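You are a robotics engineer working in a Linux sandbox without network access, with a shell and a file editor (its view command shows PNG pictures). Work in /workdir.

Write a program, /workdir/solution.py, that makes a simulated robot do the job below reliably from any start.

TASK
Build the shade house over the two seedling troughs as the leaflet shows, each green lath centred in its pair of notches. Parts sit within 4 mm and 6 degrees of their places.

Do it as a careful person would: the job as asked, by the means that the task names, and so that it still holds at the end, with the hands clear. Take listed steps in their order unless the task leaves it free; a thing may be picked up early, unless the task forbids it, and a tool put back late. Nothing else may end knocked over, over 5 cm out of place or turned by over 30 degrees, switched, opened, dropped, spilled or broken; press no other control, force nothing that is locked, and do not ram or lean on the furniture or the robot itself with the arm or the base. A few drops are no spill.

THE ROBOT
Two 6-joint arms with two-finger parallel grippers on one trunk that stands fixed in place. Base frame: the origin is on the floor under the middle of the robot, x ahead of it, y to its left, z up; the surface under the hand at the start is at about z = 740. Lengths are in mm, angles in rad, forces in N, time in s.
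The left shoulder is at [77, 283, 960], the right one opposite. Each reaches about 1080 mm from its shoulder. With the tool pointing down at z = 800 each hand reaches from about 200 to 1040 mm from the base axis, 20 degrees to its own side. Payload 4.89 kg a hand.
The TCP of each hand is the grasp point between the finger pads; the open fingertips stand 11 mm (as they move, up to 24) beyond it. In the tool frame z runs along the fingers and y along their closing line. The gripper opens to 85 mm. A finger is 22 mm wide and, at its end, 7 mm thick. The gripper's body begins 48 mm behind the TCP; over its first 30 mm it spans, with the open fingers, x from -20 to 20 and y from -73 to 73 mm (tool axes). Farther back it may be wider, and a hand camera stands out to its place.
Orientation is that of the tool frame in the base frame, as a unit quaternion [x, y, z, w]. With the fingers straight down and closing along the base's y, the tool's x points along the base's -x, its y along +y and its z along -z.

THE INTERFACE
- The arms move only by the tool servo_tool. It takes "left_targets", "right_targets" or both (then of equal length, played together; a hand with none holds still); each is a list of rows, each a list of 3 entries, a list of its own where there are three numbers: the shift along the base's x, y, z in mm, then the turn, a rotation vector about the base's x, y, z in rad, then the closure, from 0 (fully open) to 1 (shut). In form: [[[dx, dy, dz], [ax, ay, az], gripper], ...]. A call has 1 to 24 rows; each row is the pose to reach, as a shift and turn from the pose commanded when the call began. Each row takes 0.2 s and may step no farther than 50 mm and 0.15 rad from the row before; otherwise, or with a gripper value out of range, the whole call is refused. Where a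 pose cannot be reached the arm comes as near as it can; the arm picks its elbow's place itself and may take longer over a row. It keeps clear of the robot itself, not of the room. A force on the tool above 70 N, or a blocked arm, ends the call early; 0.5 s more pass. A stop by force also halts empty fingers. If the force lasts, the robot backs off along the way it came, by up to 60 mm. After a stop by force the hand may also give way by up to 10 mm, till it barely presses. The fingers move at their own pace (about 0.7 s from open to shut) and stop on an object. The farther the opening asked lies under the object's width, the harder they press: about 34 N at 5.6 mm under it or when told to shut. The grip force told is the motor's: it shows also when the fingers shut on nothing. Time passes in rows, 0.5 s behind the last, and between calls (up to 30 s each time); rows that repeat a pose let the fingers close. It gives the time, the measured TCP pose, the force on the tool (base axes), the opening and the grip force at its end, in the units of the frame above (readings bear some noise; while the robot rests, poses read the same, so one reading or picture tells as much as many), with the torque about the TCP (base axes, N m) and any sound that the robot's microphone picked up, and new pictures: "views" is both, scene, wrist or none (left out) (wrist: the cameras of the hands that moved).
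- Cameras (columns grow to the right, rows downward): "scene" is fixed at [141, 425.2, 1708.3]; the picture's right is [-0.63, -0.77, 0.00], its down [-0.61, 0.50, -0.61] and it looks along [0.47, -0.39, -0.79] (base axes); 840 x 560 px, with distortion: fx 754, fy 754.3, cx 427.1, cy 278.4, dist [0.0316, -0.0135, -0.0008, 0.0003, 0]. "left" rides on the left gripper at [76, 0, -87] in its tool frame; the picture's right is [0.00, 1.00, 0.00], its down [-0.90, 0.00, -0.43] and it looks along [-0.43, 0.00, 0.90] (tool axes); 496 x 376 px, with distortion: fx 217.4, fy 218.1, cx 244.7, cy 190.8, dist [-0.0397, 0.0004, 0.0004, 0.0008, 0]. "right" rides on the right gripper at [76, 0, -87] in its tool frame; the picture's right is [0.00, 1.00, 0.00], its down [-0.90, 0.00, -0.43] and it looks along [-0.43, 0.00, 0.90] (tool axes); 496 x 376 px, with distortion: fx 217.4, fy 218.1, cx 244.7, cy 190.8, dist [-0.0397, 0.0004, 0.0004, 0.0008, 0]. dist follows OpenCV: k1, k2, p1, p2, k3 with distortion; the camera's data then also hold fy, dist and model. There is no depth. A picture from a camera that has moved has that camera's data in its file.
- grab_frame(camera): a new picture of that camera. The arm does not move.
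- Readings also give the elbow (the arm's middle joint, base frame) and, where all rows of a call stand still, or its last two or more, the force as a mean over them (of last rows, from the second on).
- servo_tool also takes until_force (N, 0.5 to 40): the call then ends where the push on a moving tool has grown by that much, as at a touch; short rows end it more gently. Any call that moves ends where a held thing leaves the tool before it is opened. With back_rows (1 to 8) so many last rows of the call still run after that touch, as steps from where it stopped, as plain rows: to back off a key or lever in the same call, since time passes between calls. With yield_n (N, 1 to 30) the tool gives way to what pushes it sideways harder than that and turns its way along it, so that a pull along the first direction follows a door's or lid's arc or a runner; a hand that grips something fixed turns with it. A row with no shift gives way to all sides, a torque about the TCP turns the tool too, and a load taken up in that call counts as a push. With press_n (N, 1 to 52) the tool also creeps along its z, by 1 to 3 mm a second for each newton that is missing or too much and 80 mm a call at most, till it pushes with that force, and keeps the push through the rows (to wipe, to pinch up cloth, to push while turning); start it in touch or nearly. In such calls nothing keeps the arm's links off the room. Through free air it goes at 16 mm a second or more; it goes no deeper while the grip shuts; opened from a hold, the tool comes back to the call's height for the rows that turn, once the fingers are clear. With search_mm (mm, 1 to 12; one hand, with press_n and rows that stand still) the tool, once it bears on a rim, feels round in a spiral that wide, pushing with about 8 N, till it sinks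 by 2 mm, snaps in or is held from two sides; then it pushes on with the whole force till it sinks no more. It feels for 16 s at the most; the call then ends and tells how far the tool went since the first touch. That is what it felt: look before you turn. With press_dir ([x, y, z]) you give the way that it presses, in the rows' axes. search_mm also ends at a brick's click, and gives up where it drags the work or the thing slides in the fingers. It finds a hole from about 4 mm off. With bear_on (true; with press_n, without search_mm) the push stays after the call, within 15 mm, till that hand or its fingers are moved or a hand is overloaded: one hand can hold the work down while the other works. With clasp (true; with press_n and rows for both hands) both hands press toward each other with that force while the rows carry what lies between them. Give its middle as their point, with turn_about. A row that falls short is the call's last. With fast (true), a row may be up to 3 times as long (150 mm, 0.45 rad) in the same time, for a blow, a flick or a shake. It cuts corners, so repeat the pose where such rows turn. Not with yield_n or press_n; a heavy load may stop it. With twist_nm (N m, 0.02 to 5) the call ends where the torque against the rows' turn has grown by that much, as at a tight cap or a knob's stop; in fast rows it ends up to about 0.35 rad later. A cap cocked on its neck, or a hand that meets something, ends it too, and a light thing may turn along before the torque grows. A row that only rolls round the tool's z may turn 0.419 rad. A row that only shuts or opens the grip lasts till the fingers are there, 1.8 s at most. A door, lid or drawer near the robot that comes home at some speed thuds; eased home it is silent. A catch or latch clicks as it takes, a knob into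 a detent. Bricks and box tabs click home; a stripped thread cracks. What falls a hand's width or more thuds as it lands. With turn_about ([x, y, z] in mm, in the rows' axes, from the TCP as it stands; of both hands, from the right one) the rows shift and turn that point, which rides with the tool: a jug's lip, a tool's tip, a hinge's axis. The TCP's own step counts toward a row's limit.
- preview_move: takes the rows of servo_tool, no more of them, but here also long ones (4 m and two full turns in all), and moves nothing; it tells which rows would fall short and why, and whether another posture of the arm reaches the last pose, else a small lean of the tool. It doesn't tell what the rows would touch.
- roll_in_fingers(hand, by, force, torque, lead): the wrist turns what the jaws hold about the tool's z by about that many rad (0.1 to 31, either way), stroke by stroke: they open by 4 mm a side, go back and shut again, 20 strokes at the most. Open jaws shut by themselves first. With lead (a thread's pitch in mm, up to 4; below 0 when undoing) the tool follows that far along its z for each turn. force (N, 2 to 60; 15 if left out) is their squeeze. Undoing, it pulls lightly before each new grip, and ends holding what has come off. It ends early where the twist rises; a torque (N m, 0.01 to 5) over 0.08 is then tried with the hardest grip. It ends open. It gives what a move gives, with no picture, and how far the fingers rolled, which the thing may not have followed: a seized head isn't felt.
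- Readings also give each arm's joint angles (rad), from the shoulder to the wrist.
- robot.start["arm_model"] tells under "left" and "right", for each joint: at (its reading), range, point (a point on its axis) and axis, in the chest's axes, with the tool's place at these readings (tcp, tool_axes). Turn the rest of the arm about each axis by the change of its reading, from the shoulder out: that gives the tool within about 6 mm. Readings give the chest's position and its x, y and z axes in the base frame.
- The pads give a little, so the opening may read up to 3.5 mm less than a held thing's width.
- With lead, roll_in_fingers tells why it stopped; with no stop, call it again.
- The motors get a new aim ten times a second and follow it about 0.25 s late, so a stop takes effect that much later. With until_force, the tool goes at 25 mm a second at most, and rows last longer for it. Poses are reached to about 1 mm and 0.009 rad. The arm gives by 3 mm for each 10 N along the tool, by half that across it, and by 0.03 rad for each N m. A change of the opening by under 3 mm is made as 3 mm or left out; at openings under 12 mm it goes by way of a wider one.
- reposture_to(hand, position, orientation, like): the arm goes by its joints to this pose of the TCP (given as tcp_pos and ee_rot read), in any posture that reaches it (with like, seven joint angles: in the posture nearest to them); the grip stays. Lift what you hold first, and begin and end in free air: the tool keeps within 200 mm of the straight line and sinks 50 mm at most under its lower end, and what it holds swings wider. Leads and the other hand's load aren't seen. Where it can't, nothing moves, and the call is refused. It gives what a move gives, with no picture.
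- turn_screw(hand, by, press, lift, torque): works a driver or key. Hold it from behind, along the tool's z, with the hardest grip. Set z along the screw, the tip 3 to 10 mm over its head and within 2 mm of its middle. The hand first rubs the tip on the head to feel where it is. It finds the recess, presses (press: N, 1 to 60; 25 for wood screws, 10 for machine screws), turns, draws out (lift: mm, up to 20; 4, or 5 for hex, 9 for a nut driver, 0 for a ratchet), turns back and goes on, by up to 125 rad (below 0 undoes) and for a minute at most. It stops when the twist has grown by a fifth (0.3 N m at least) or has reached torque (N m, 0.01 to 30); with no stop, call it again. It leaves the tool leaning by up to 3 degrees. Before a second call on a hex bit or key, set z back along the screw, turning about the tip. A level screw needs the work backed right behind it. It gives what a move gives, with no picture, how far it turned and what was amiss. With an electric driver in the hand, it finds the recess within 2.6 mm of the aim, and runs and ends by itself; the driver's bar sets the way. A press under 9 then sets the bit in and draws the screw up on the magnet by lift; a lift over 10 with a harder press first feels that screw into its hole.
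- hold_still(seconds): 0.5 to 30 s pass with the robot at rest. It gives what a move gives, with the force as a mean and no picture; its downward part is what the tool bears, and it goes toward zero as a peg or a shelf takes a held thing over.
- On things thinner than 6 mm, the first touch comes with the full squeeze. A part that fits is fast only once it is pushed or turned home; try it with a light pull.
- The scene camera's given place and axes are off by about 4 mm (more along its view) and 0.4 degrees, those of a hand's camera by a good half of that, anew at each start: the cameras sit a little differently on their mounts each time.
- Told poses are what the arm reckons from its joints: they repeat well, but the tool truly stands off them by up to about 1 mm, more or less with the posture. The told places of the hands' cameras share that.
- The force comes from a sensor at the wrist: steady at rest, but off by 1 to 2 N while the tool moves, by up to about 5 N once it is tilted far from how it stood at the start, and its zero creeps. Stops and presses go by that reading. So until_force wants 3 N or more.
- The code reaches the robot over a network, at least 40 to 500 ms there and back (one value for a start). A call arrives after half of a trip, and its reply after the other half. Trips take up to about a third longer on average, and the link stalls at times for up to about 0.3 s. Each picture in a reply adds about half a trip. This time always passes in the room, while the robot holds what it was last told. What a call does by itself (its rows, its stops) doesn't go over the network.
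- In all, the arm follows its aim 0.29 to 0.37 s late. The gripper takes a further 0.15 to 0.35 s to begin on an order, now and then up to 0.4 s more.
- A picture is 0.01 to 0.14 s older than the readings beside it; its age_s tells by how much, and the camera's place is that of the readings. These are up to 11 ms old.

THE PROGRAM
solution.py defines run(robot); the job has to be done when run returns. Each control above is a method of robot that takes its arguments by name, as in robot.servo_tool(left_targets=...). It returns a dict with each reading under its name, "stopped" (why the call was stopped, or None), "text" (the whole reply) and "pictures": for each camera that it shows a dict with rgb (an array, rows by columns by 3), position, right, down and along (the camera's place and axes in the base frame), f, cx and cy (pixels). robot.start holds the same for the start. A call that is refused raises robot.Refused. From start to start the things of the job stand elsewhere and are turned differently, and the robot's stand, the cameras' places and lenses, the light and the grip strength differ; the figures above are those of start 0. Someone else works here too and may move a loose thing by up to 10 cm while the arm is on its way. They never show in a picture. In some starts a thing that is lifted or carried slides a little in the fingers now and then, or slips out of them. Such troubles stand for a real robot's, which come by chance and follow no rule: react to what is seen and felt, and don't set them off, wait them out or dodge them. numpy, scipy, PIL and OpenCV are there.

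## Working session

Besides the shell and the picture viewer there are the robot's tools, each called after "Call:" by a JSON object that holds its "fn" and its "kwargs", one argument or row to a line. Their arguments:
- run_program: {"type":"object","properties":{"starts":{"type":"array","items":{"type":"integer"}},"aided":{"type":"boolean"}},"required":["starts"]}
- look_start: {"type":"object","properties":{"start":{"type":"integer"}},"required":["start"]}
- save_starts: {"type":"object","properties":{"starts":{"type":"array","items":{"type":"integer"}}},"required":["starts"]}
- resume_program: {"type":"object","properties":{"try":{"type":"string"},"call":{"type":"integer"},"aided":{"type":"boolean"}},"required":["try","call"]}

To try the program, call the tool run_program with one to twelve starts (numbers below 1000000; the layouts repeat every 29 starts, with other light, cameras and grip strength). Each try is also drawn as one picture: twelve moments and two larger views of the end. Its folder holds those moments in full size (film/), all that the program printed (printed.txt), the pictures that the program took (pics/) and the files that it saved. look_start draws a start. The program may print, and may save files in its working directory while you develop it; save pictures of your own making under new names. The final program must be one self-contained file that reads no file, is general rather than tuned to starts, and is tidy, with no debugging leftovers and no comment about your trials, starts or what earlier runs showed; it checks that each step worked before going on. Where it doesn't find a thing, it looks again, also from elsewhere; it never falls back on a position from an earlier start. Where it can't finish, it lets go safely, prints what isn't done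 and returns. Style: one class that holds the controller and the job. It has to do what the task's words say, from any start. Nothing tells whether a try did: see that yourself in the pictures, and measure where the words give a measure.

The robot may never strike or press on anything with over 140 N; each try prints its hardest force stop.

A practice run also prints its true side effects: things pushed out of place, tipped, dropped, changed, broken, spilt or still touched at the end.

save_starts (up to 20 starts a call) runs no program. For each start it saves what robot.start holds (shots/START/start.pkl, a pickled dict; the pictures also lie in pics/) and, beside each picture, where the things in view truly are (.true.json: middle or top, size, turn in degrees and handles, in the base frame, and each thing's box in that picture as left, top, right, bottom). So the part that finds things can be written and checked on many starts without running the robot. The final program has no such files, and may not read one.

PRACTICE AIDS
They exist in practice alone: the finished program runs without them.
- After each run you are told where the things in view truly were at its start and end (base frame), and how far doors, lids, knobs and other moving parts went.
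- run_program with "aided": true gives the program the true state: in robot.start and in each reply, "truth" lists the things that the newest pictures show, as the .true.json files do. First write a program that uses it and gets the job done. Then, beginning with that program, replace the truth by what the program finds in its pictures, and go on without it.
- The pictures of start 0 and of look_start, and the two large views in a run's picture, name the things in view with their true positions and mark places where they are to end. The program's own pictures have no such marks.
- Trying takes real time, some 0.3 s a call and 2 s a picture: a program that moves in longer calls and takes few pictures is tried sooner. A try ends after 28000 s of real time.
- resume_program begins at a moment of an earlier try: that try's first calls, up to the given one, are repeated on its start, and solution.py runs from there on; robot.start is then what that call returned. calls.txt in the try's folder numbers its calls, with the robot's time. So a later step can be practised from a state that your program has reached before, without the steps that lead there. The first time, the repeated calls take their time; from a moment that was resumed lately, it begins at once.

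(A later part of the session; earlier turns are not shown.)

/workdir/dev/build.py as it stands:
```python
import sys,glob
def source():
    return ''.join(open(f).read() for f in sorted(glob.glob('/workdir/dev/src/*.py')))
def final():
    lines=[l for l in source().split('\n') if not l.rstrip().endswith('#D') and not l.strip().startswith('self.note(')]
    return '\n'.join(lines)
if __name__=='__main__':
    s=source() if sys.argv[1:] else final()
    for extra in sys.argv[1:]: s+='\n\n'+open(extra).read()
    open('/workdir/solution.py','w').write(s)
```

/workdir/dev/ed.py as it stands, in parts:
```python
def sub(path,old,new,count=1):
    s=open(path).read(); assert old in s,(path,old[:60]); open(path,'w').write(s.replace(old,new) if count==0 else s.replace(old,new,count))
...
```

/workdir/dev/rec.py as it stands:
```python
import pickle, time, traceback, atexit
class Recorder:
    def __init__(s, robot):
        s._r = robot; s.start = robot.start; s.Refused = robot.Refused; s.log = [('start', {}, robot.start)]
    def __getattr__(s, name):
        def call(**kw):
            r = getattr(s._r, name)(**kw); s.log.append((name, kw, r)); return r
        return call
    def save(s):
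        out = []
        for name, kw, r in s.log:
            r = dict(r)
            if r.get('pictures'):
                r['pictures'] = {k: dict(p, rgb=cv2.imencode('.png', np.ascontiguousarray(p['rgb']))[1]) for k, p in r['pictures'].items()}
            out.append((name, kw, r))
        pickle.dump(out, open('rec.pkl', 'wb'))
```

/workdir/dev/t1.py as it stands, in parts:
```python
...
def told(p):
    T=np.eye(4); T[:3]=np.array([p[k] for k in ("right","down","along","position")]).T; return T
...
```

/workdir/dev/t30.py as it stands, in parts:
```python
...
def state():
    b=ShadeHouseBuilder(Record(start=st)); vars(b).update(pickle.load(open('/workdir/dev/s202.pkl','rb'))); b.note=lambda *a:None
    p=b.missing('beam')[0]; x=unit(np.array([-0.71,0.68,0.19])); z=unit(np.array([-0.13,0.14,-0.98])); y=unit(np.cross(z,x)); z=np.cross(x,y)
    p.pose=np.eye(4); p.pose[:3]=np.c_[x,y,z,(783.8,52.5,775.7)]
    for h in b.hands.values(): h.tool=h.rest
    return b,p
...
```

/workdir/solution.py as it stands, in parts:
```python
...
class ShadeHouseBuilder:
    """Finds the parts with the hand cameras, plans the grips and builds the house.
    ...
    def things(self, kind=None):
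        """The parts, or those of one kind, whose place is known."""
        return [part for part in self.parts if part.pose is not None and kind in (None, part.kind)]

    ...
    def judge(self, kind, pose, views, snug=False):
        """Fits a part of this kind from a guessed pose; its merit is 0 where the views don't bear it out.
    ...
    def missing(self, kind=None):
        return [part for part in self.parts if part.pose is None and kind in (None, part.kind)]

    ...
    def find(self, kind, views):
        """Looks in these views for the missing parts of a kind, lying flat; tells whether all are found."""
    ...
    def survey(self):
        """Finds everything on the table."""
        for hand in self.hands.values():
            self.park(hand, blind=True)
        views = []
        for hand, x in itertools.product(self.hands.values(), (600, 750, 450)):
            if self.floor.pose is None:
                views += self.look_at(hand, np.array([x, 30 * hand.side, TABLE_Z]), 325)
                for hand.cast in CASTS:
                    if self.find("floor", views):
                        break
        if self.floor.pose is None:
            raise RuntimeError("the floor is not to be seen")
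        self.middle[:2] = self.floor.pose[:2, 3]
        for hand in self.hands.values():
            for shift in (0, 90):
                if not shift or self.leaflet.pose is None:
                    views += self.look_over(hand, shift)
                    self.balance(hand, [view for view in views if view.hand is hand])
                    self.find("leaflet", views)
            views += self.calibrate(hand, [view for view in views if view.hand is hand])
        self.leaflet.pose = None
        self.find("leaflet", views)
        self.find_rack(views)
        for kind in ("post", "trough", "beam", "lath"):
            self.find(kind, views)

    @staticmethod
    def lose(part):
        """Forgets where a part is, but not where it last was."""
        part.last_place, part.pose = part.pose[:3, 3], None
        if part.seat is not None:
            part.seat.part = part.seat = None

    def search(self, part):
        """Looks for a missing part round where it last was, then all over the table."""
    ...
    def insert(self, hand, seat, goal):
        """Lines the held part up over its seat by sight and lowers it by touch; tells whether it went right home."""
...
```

```bash
cd /workdir && cat > dev/picreplay.py <<'E'
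"""Replays a run from its saved pictures only: the arms go exactly where told."""
import sys, glob, json, pickle, numpy as np, importlib.util
from PIL import Image
from scipy.spatial.transform import Rotation as R
def load(path='solution.py'):
    spec=importlib.util.spec_from_file_location('sol',path); m=importlib.util.module_from_spec(spec); spec.loader.exec_module(m); return m
class PicRobot:
    class Refused(Exception): pass
    def __init__(s, run, start):
        s.start=start; s.state={k:v for k,v in start.items() if k not in('pictures','truth')}
        s.pics=[f for f in sorted(glob.glob(run+'/pics/*.png')) if '/000_' not in f]; s.log=[]
    def servo_tool(s, **kw):
        s.log.append(1)
        for h in('left','right'):
            if h+'_targets' in kw:
                d,a,g=kw[h+'_targets'][-1]
                s.state[h+'_tcp_pos']=list(np.add(s.state[h+'_tcp_pos'],d))
                s.state[h+'_ee_rot']=list((R.from_rotvec(a)*R.from_quat(s.state[h+'_ee_rot'])).as_quat())
                s.state[h+'_finger_gap']=85*(1-g)
        return dict(s.state, stopped=None, text='', pictures={})
    def grab_frame(s, camera):
        s.log.append(1)
        f=s.pics.pop(0); assert camera in f,(camera,f)
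        p=json.load(open(f[:-3]+'json')); p['rgb']=np.array(Image.open(f).convert('RGB'))
        return dict(s.state, stopped=None, text='', pictures={camera:p})
E
cat dev/dev_run.py | head -50; cat > dev/t33.py <<'E'
import sys; sys.path.insert(0,'dev')
from picreplay import *
m=load()
start=pickle.load(open('runs/037_start2023/rec.pkl','rb'))[0][2]
r=PicRobot('runs/034_start2023',start)
b=m.ShadeHouseBuilder(r)
def note(*a):
    if 'lath' in a[:2] or a[0].startswith('calib'): print(*[np.round(x,2) if isinstance(x,(float,np.ndarray,np.floating)) else x for x in a])
b.note=note
b.survey()
for p in b.things('lath'): print(np.round(p.pose[:3,3],1), np.round(p.pose[:3,2],2))
print(len(r.pics))
E
python dev/t33.py
```

```text
def run(robot):
    rec = Recorder(robot)
    b = ShadeHouseBuilder(rec)
    lines = []
    def note(*w):
        lines.append(f"[{len(rec.log)}] " + " ".join(str(x) for x in w))
    b.note = note
    import builtins
    real = builtins.print
    globals()['print'] = lambda *w: (note('PRINT', *w), real(*w))
    try:
        b.run()
    except Exception:
        note(traceback.format_exc()); real(traceback.format_exc()[-600:])
    finally:
        rec.save(); open('notes.txt', 'w').write("\n".join(lines) + "\n")
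calibrated left 4 [630.95 -51.71 762.33]
calibrated right 4 [629.43 -51.61 760.1 ]
  judge lath False 0.9 306 1.0 [ 536.1 -228.5  755.7]
  judge lath False 0.51 185 1.0 [ 537.1 -227.8  758.6]
  judge lath False 0.88 271 0.9 [ 604.1 -480.4  755.7]
  judge lath False 0.66 194 0.94 [ 605.7 -485.3  752.2]
  judge lath False 0.64 239 1.0 [ 594.8 -275.4  755.3]
  judge lath False 0.66 225 0.99 [ 594.3 -276.4  759. ]
  judge lath False 0.83 293 0.99 [ 594.9 -407.7  755.5]
  judge lath False 0.67 230 1.0 [ 595.2 -413.1  751.8]
  judge lath False 0.62 231 1.0 [ 595.  -319.4  755.1]
  judge lath False 0.65 250 1.0 [ 594.9 -319.1  757.5]
  judge lath False 0.88 291 1.0 [ 595.5 -363.6  757.5]
  judge lath False 0.65 237 1.0 [ 594.8 -363.6  758.1]
  judge lath False 0.28 102 0.6 [ 598.3 -338.4  759. ]
  judge lath False 0.25 91 0.62 [ 595.3 -336.5  760.2]
  judge lath False 0.27 109 0.6 [ 597.9 -291.8  759.5]
  judge lath False 0.24 92 0.61 [ 599.1 -295.4  756.4]
  judge lath True 0.1 28 0.0 [629.2  40.4 897.9]
  judge lath False 0.13 36 0.0 [632.7  40.  899.5]
  judge lath True 0.14 44 0.0 [629.4   2.5 898.8]
  judge lath False 0.15 47 0.0 [625.4   3.4 901.3]
  judge lath True 0.16 52 0.01 [628.8 -35.1 897.4]
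  judge lath False 0.22 72 0.0 [630.9 -32.  893.7]
  judge lath True 0.21 66 0.0 [629.  -70.9 896.4]
  judge lath False 0.2 61 0.0 [634.3 -71.1 896.6]
  judge lath True 0.1 30 0.0 [ 629.5 -106.8  897.6]
  judge lath False 0.18 48 0.0 [ 630.7 -111.5  900.8]
  judge lath True 0.22 67 0.21 [ 628.8 -144.6  896.9]
  judge lath False 0.23 68 0.14 [ 629.9 -145.1  899.6]
found lath [ 536.1 -228.5  755.7] [ 0.99  0.12 -0.  ] [0. 0. 1.]
found lath [ 595.5 -363.6  757.5] [1. 0. 0.] [-0.  0.  1.]
found lath [ 604.1 -480.4  755.7] [ 0.95  0.3  -0.  ] [-0.02  0.09  1.  ]
found lath [ 594.9 -407.7  755.5] [ 1. -0. -0.] [0.   0.07 1.  ]
found lath [ 594.9 -319.1  757.5] [1. 0. 0.] [-0.   -0.94  0.34]
found lath [ 594.3 -276.4  759. ] [1. 0. 0.] [-0.   -0.85  0.53]
[ 536.1 -228.5  755.7] [0. 0. 1.]
[ 595.5 -363.6  757.5] [-0.  0.  1.]
[ 604.1 -480.4  755.7] [-0.02  0.09  1.  ]
[ 594.9 -407.7  755.5] [0.   0.07 1.  ]
[ 594.9 -319.1  757.5] [-0.   -0.94  0.34]
[ 594.3 -276.4  759. ] [-0.   -0.85  0.53]
70
```

```bash
cd /workdir && cat dev/ed.py && grep -n "def judge" -A24 dev/src/*.py | cut -c1-150 && grep -n "def settled" -B2 -A11 dev/src/*.py | cut -c1-150; nproc
```

```text
def sub(path,old,new,count=1):
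    s=open(path).read(); assert old in s,(path,old[:60]); open(path,'w').write(s.replace(old,new) if count==0 else s.replace(old,new,count))
def between(path,a,b,new):
    s=open(path).read(); i=s.index(a); j=s.index(b,i) if b else len(s); open(path,'w').write(s[:i]+new+s[j:])
H,A,V,F,P,J=['/workdir/dev/src/'+n for n in('10_head.py','20_arm.py','30_vision.py','40_find.py','50_plan.py','60_job.py')]
dev/src/40_find.py:137:    def judge(self, kind, pose, views, snug=False):
dev/src/40_find.py-138-        """Fits a part of this kind from a guessed pose; its merit is 0 where the views don't bear it out.
dev/src/40_find.py-139-
dev/src/40_find.py-140-        A snug part is one that a hole holds close to that pose.
dev/src/40_find.py-141-        """
dev/src/40_find.py-142-        trial = Record(kind=kind, pose=pose)
dev/src/40_find.py-143-        views = self.best_views(trial, views, 5) if kind in SYMMETRIES else views
dev/src/40_find.py-144-        if snug:
dev/src/40_find.py-145-            found = self.fit([trial], views, (1, 1, 0.7, 0.5, 0.5, 0.5), (3, 2, 1.5, 1))
dev/src/40_find.py-146-        else:
dev/src/40_find.py-147-            sigma = (10, 10, 4, 0.01, 0.01, 4) if kind in ("board", "rack", "floor") else (10, 10, 10, 12, 12, 6)
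dev/src/40_find.py-148-            found = self.fit([trial], views, sigma, (12, 8, 5, 3, 2, 1.5, 1))
dev/src/40_find.py-149-            if kind in SYMMETRIES and found.share > 0.35 and self.shows_colour(trial, views) > 0.2:
dev/src/40_find.py-150-                found = self.refit(trial, views, (1, 1, 1, 1, 1, 1), (5, 5, 5, 5, 5, 3))
dev/src/40_find.py-151-        colour = self.shows_colour(trial, views)
dev/src/40_find.py-152-        share, count = (0.8, 100) if kind == "floor" else (0.58, 30)
dev/src/40_find.py-153-        sure = found.share > share and found.count > count and colour > 0.2
dev/src/40_find.py-154-        trial.merit = sure * found.share * found.count ** 0.3 * (1.1 if snug else 1.0)
dev/src/40_find.py-155-        self.note("  judge", kind, snug, round(found.share, 2), int(found.count), round(colour, 2), trial.pose[:3, 3].round(1))
dev/src/40_find.py-156-        return trial
dev/src/40_find.py-157-
dev/src/40_find.py-158-    def missing(self, kind=None):
dev/src/40_find.py-159-        return [part for part in self.parts if part.pose is None and kind in (None, part.kind)]
dev/src/40_find.py-160-
dev/src/40_find.py-161-    def candidates(self, kind, views, guesses):
dev/src/40_find.py-184-
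dev/src/40_find.py-185-    @staticmethod
dev/src/40_find.py:186:    def settled(part):
dev/src/40_find.py-187-        """The part's pose, turned in itself so that z or x is up, and levelled if it nearly is."""
dev/src/40_find.py-188-        pose = max((part.pose @ turn for turn in SYMMETRIES.get(part.kind, [np.eye(4)])),
dev/src/40_find.py-189-                   key=lambda pose: pose[2, 2] + 2 * pose[2, 0] * (abs(pose[2, 0]) > 0.7))
dev/src/40_find.py-190-        axis = pose[:3, np.abs(pose[2, :3]).argmax()]
dev/src/40_find.py-191-        lean = np.cross(axis * np.sign(axis[2]), UP)
dev/src/40_find.py-192-        if part.kind != "leaflet" and length(lean) < 0.06 and (abs(pose[2, 0]) < 0.015 or abs(pose[2, 0]) > 0.9997):
dev/src/40_find.py-193-            pose = frame(pose[:3, 3], lean) @ frame(-pose[:3, 3]) @ pose
dev/src/40_find.py-194-        return pose
dev/src/40_find.py-195-
dev/src/40_find.py-196-    def find_rack(self, views):
dev/src/40_find.py-197-        """Finds the board, and on one of its two ends the rack."""
2
```

```bash
cd /workdir && python - <<'E'
import sys; sys.path.insert(0,'dev')
from ed import *
sub(F,'''        trial.merit = sure * found.share * found.count ** 0.3 * (1.1 if snug else 1.0)
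''','''        # A part is likelier to lie flat on one of its faces than to lean.
        lean = 0.0 if kind == "post" else np.sqrt(1 - min(np.max(trial.pose[2, :3] ** 2), 1))
        likely = 1.1 if snug else np.interp(lean, (0.12, 0.3), (1.0, 0.85))
        trial.merit = sure * likely * found.share * found.count ** 0.3
''')
E
cp solution.py /tmp/old_dev.py; python dev/build.py dev/rec.py dev/dev_run.py; cp solution.py /tmp/new_dev.py
cat > dev/t34.py <<'E'
import sys; sys.path.insert(0,'dev')
from picreplay import *
start=pickle.load(open('runs/037_start2023/rec.pkl','rb'))[0][2]
for run in sys.argv[1:]:
    m=load('/tmp/new_dev.py')
    b=m.ShadeHouseBuilder(PicRobot(run,start)); b.note=lambda *a:None
    seen={}; judge=b.judge; cand=b.candidates
    def j(kind,pose,views,snug=False):
        t=judge(kind,pose,views,snug); 
        if t.merit and kind in('lath','beam','trough'): seen.setdefault(kind,[]).append(t)
        return t
    b.judge=j
    try: b.survey()
    except Exception as e: print(run,'ERR',repr(e)); continue
    odd=[f"{p.kind}@{np.round(p.pose[:3,3])} up{np.round(p.pose[:3,2],2)}" for p in b.things() if p.kind in('lath','beam','trough') and p.pose[2,2]<0.993]
    print(run[-4:], 'missing',[p.kind for p in b.missing()], odd, flush=True)
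E
ls -d runs/034_* runs/029_* > /tmp/l; (python dev/t34.py $(sed -n '1~2p' /tmp/l) > /tmp/a.txt 2>&1 &  python dev/t34.py $(sed -n '2~2p' /tmp/l) > /tmp/b.txt 2>&1; wait); sort /tmp/a.txt /tmp/b.txt
```

```text
Still running in the background as job /tmp/bash_jobs.1000/9abcada950df (pid 6983).
```

```bash
cat /tmp/bash_jobs.1000/9abcada950df/stdout /tmp/bash_jobs.1000/9abcada950df/stderr
```

```text
2001 missing [] []
2002 missing [] []
2003 missing [] ['beam@[442.  87. 752.] up[-1.    0.05  0.  ]']
2004 missing [] []
2005 missing [] ['trough@[709. 365. 761.] up[ 0.12 -0.02  0.99]']
2006 missing [] []
2007 missing [] []
2008 missing [] ['trough@[540. 398. 764.] up[ 0.12 -0.02  0.99]']
2009 missing [] ['lath@[ 686. -339.  752.] up[0.15 0.98 0.11]']
2010 missing [] []
2013 missing ['beam'] []
2014 missing [] []
2015 missing [] []
2016 missing [] []
2017 missing [] []
2018 missing [] ['lath@[ 696. -500.  748.] up[-0.08  1.    0.  ]']
2019 missing [] []
2020 missing [] []
2021 missing [] ['trough@[798. 215. 762.] up[0.16 0.02 0.99]']
2022 missing [] []
2023 missing [] []
2024 missing [] []
```

```bash
cd /workdir && sed 's#/tmp/new_dev.py#/tmp/old_dev.py#' dev/t34.py > /tmp/t34old.py && (python /tmp/t34old.py runs/034_start2013 runs/029_start2009 & python /tmp/t34old.py runs/029_start2003 runs/034_start2018; wait); python - <<'E'
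import json,glob
for s in (2,8):
    seen=set()
    for f in glob.glob(f'shots/{s}/**/*.true.json',recursive=True):
        d=json.load(open(f)); d=d if isinstance(d,list) else d.get('things',d)
        for t in d:
            k=json.dumps({a:b for a,b in t.items() if a not in('box',)})
            if ('beam' in k and s==2 or 'lath' in k and s==8) and k not in seen: seen.add(k); print(s,k[:200])
E
```

```text
2013 missing ['beam'] []
2003 missing [] ['beam@[442.  87. 752.] up[-1.    0.05  0.  ]']
2009 missing [] ['lath@[ 686. -339.  752.] up[0.15 0.98 0.11]']
2018 missing [] ['lath@[ 696. -500.  748.] up[-0.08  1.    0.  ]']
2 {"name": "notched beam", "centre": [549.0, 48.0, 761.0], "size": [280.0, 22.0, 18.0], "yaw": -90.0, "tilt": 0, "foot_top_z": [752.0, 770.0]}
2 {"name": "notched beam", "centre": [441.0, 87.0, 751.0], "size": [280.0, 22.0, 18.0], "yaw": -93.0, "tilt": 90, "foot_top_z": [740.0, 762.0]}
8 {"name": "green lath", "centre": [595.0, -82.0, 757.0], "size": [16.0, 200.0, 11.0], "yaw": -90.0, "tilt": 0, "foot_top_z": [752.0, 763.0]}
8 {"name": "green lath", "centre": [595.0, -126.0, 757.0], "size": [16.0, 200.0, 11.0], "yaw": -90.0, "tilt": 0, "foot_top_z": [752.0, 763.0]}
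8 {"name": "green lath", "centre": [595.0, -170.0, 757.0], "size": [16.0, 200.0, 11.0], "yaw": -90.0, "tilt": 0, "foot_top_z": [752.0, 763.0]}
8 {"name": "green lath", "centre": [721.0, -180.0, 757.0], "size": [16.0, 200.0, 11.0], "yaw": 178.0, "tilt": 0, "foot_top_z": [752.0, 763.0]}
8 {"name": "green lath", "centre": [595.0, -258.0, 757.0], "size": [16.0, 200.0, 11.0], "yaw": -90.0, "tilt": 0, "foot_top_z": [752.0, 763.0]}
8 {"name": "green lath", "centre": [687.0, -338.0, 755.0], "size": [16.0, 200.0, 11.0], "yaw": -100.0, "tilt": 25, "foot_top_z": [740.0, 770.0]}
```

```bash
cd /workdir && for r in 2009 2038 2067; do echo == $r; awk '/did not close/{f=1} f' runs/033_start$r/notes.txt | grep -E "judge lath|found|take" | awk '!($2=="judge" && $5<0.55)' | head -24 | cut -c1-130; done
```

```text
== 2009
[361]   judge lath False 0.93 281 1.0 [ 686.5 -341.5  753.4]
[361]   judge lath False 0.68 175 1.0 [ 684.7 -343.1  757. ]
[361]   judge lath False 0.93 281 1.0 [ 686.5 -341.5  753.4]
[361]   judge lath False 0.67 181 1.0 [ 684.5 -343.5  757.5]
[361]   judge lath False 0.93 281 1.0 [ 686.5 -341.5  753.4]
[361]   judge lath False 0.68 186 1.0 [ 684.4 -343.5  758. ]
[361]   judge lath False 0.93 280 1.0 [ 686.5 -341.4  753.4]
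[361]   judge lath False 0.79 234 1.0 [ 678.4 -340.6  753.5]
[361]   judge lath False 0.6 151 1.0 [ 685.8 -346.1  746.3]
[361]   judge lath False 0.78 233 1.0 [ 678.4 -340.6  753.5]
[361]   judge lath False 0.63 171 1.0 [ 680.5 -342.9  760.2]
[361]   judge lath False 0.93 279 1.0 [ 686.5 -341.4  753.4]
[361]   judge lath False 0.93 281 1.0 [ 686.5 -341.4  753.4]
[361]   judge lath False 0.6 147 0.96 [ 660.2 -338.   768.2]
[361]   judge lath False 0.56 158 0.5 [ 672.2 -325.1  809.7]
[361]   judge lath False 0.93 280 1.0 [ 686.5 -341.4  753.4]
[371]   judge lath False 0.96 213 1.0 [ 686.2 -341.4  753.5]
[371]   judge lath False 0.96 213 1.0 [ 686.2 -341.4  753.5]
[371] found lath [ 686.2 -341.4  753.5] [-0.99  0.11  0.06] [ 0.   -0.42  0.91]
[375] take lath right 7.9 [ 685.  -341.3  754.8] [-1.2  0.1  1.4] 27.0
== 2038
[350]   judge lath False 0.92 263 1.0 [ 687.1 -339.7  754.4]
[350]   judge lath False 0.92 263 1.0 [ 687.1 -339.7  754.4]
[350]   judge lath False 0.92 263 1.0 [ 687.1 -339.7  754.4]
[350]   judge lath False 0.92 264 1.0 [ 687.1 -339.6  754.5]
[350]   judge lath False 0.92 264 1.0 [ 687.1 -339.6  754.5]
[350]   judge lath False 0.8 230 1.0 [ 695.5 -340.7  754.1]
[350]   judge lath False 0.92 264 1.0 [ 687.1 -339.6  754.5]
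[362]   judge lath False 0.94 277 1.0 [ 687.  -339.4  754.4]
[362]   judge lath False 0.94 277 1.0 [ 687.  -339.4  754.4]
[362] found lath [ 687.  -339.4  754.4] [-0.99  0.13  0.06] [ 0.   -0.43  0.9 ]
[366] take lath right 5.0 [ 687.  -339.2  754.5] [-0.1  0.2  0.2] 27.0
== 2067
[401]   judge lath False 0.93 281 1.0 [ 685.9 -337.2  754. ]
[401]   judge lath False 0.66 181 1.0 [ 683.3 -340.   759.1]
[401]   judge lath False 0.93 281 1.0 [ 685.9 -337.2  754. ]
[401]   judge lath False 0.93 281 1.0 [ 685.9 -337.2  754. ]
[401]   judge lath False 0.69 177 1.0 [ 683.1 -338.3  758.8]
[401]   judge lath False 0.93 282 1.0 [ 685.9 -337.2  754. ]
[401]   judge lath False 0.77 236 1.0 [ 699.9 -339.2  752.3]
[401]   judge lath False 0.59 135 0.91 [ 648.2 -333.6  764.7]
[401]   judge lath False 0.93 282 1.0 [ 685.9 -337.2  754. ]
[401]   judge lath False 0.57 155 1.0 [ 681.8 -338.2  748.4]
[401]   judge lath False 0.55 136 0.49 [ 672.5 -322.   809.1]
[401]   judge lath False 0.6 171 0.49 [ 672.5 -324.1  805.3]
[401]   judge lath False 0.93 282 1.0 [ 685.9 -337.2  754. ]
[411]   judge lath False 0.98 221 1.0 [ 685.7 -337.1  754.4]
[411]   judge lath False 0.64 134 1.0 [ 683.9 -339.3  758.4]
[411]   judge lath False 0.98 221 1.0 [ 685.7 -337.1  754.4]
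[411]   judge lath False 0.64 134 1.0 [ 683.9 -339.3  758.4]
[411] found lath [ 685.7 -337.1  754.4] [-0.99  0.13  0.07] [ 0.   -0.45  0.89]
[415] take lath right 7.9 [ 683.6 -337.2  757.3] [-2.2 -0.2  2.8] 27.0
```

```bash
cd /workdir && python - <<'E'
import sys; sys.path.insert(0,'dev')
from ed import *
sub(F,'''        # A part is likelier to lie flat on one of its faces than to lean.
        lean = 0.0 if kind == "post" else np.sqrt(1 - min(np.max(trial.pose[2, :3] ** 2), 1))
        likely = 1.1 if snug else np.interp(lean, (0.12, 0.3), (1.0, 0.85))
''','''        likely = 1.1 if snug else np.interp(self.leaning(trial), (0.12, 0.3), (1.0, 0.85))
''')
sub(F,'''        A snug part is one that a hole holds close to that pose.
''','''        A snug part is one that a hole holds close to that pose. Lying flat counts as likelier than leaning.
''')
sub(F,'''    def judge(self, kind, pose, views, snug=False):''','''    @staticmethod
    def leaning(part):
        """The sine of the angle by which a part leans from lying flat on a face; 0 for the round posts."""
        return 0.0 if part.kind == "post" else np.sqrt(1 - min(np.max(part.pose[2, :3] ** 2), 1))

    def judge(self, kind, pose, views, snug=False):''')
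sub(F,'''        for kind in ("post", "trough", "beam", "lath"):
            self.find(kind, views)
''','''        for kind in ("post", "trough", "beam", "lath"):
            self.find(kind, views)
        # From afar a thin part's lean is too unsure to grip by, so it is left to the closer search.
        for part in self.things("beam") + self.things("lath"):
            if self.leaning(part) > 0.12:
                self.lose(part)
''')
E
python dev/build.py && python -m py_compile solution.py && awk 'length>120' solution.py | wc -l; grep -c "note" solution.py; diff dev/final_v17.py solution.py; sed -n '/def advance/,$p' solution.py
```

```text
0
0
817a818,822
>     @staticmethod
>     def leaning(part):
>         """The sine of the angle by which a part leans from lying flat on a face; 0 for the round posts."""
>         return 0.0 if part.kind == "post" else np.sqrt(1 - min(np.max(part.pose[2, :3] ** 2), 1))
> 
821c826
<         A snug part is one that a hole holds close to that pose.
---
>         A snug part is one that a hole holds close to that pose. Lying flat counts as likelier than leaning.
835c840,841
<         trial.merit = sure * found.share * found.count ** 0.3 * (1.1 if snug else 1.0)
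---
>         likely = 1.1 if snug else np.interp(self.leaning(trial), (0.12, 0.3), (1.0, 0.85))
>         trial.merit = sure * likely * found.share * found.count ** 0.3
943a950,953
>         # From afar a thin part's lean is too unsure to grip by, so it is left to the closer search.
>         for part in self.things("beam") + self.things("lath"):
>             if self.leaning(part) > 0.12:
>                 self.lose(part)
    def advance(self, seats, loose):
        """Gets a loose part, the topmost stray first, into one of the seats, or at least to a better place."""
        strays = sorted((part for part in loose if part.strayed), key=lambda part: -part.pose[2, 3])
        for parts in [[part] for part in strays] + [[part for part in loose if not part.strayed]]:
            if any(self.build_in(parts, seat) for seat in seats) or any(map(self.move_aside, parts)):
                return
        if any(map(self.push_free, loose)):
            return
        for part in loose:
            self.lose(part)
        raise RuntimeError(f"there is no way to take a {seats[0].kind}")

    def inspect(self):
        """Looks the finished house over and tells whether every part still sits where it belongs."""
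        views = self.look_round(self.floor.pose[:3, 3] + 140 * UP, 50, 130)
        self.check_things(views)
        for part in self.things("lath"):
            part.seat.part = part.seat = None
            self.refit(part, views, (0.7, 0.7, 0.5, 0.5, 0.5, 0.5), (4, 4, 4, 3, 3, 2))
            self.count_if_seated(part)
        return all(seat.part for seat in self.seats)

    # ------------------------------------------------------------------ the job

    def step(self):
        """Does the next thing that is to be done, and tells whether to go on."""
        for hand in self.hands.values():
            if hand.load is not None:
                self.set_aside(hand)
        empty = [seat for seat in self.seats if seat.part is None]
        kind = empty[0].kind if empty else None
        loose = [part for part in self.things(kind) if part.seat is None]
        for part in self.missing():
            needed = part.kind in ("board", "rack", "floor") or (part.kind == kind and not loose)
            if part.searches < (3 if needed else 1):
                self.search(part)
                return True
            if needed:
                print(f"A {part.kind} is not to be found.")
                return False
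        if not empty:
            return not self.inspect()
        self.advance([seat for seat in empty if seat.kind == kind], loose)
        return True

    def build(self):
        self.survey()
        setbacks = 0
        for _ in range(90):
            try:
                if not self.step():
                    return
            except (RuntimeError, self.robot.Refused) as setback:
                print("Setback:", setback)
                setbacks += 1
            if setbacks > 24 or self.bumps > 3:
                break
        print("Too many attempts have failed.")

    def run(self):
        try:
            self.build()
        except Exception as reason:
            print("Stopping:", reason)
        for hand in self.hands.values():
            try:
                if hand.load is not None:
                    self.set_aside(hand)
                self.park(hand)
            except (RuntimeError, self.robot.Refused) as reason:
                print(f"The {hand.name} hand could not be cleared:", reason)
        empty = [seat.kind for seat in self.seats if seat.part is None]
        if not self.seats:
            print("Not done: nothing has been built.")
        elif empty:
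            print("Not done:", ", ".join(f"{empty.count(kind)} x {kind}" for kind in dict.fromkeys(empty)))
        else:
            print("The shade house is built.")


def run(robot):
    ShadeHouseBuilder(robot).run()
```

```bash
cd /workdir && cp solution.py dev/final_v18.py && cp -r dev/src dev/src_v18 && cmp solution.py dev/final_v18.py && echo saved
```

```text
saved
```

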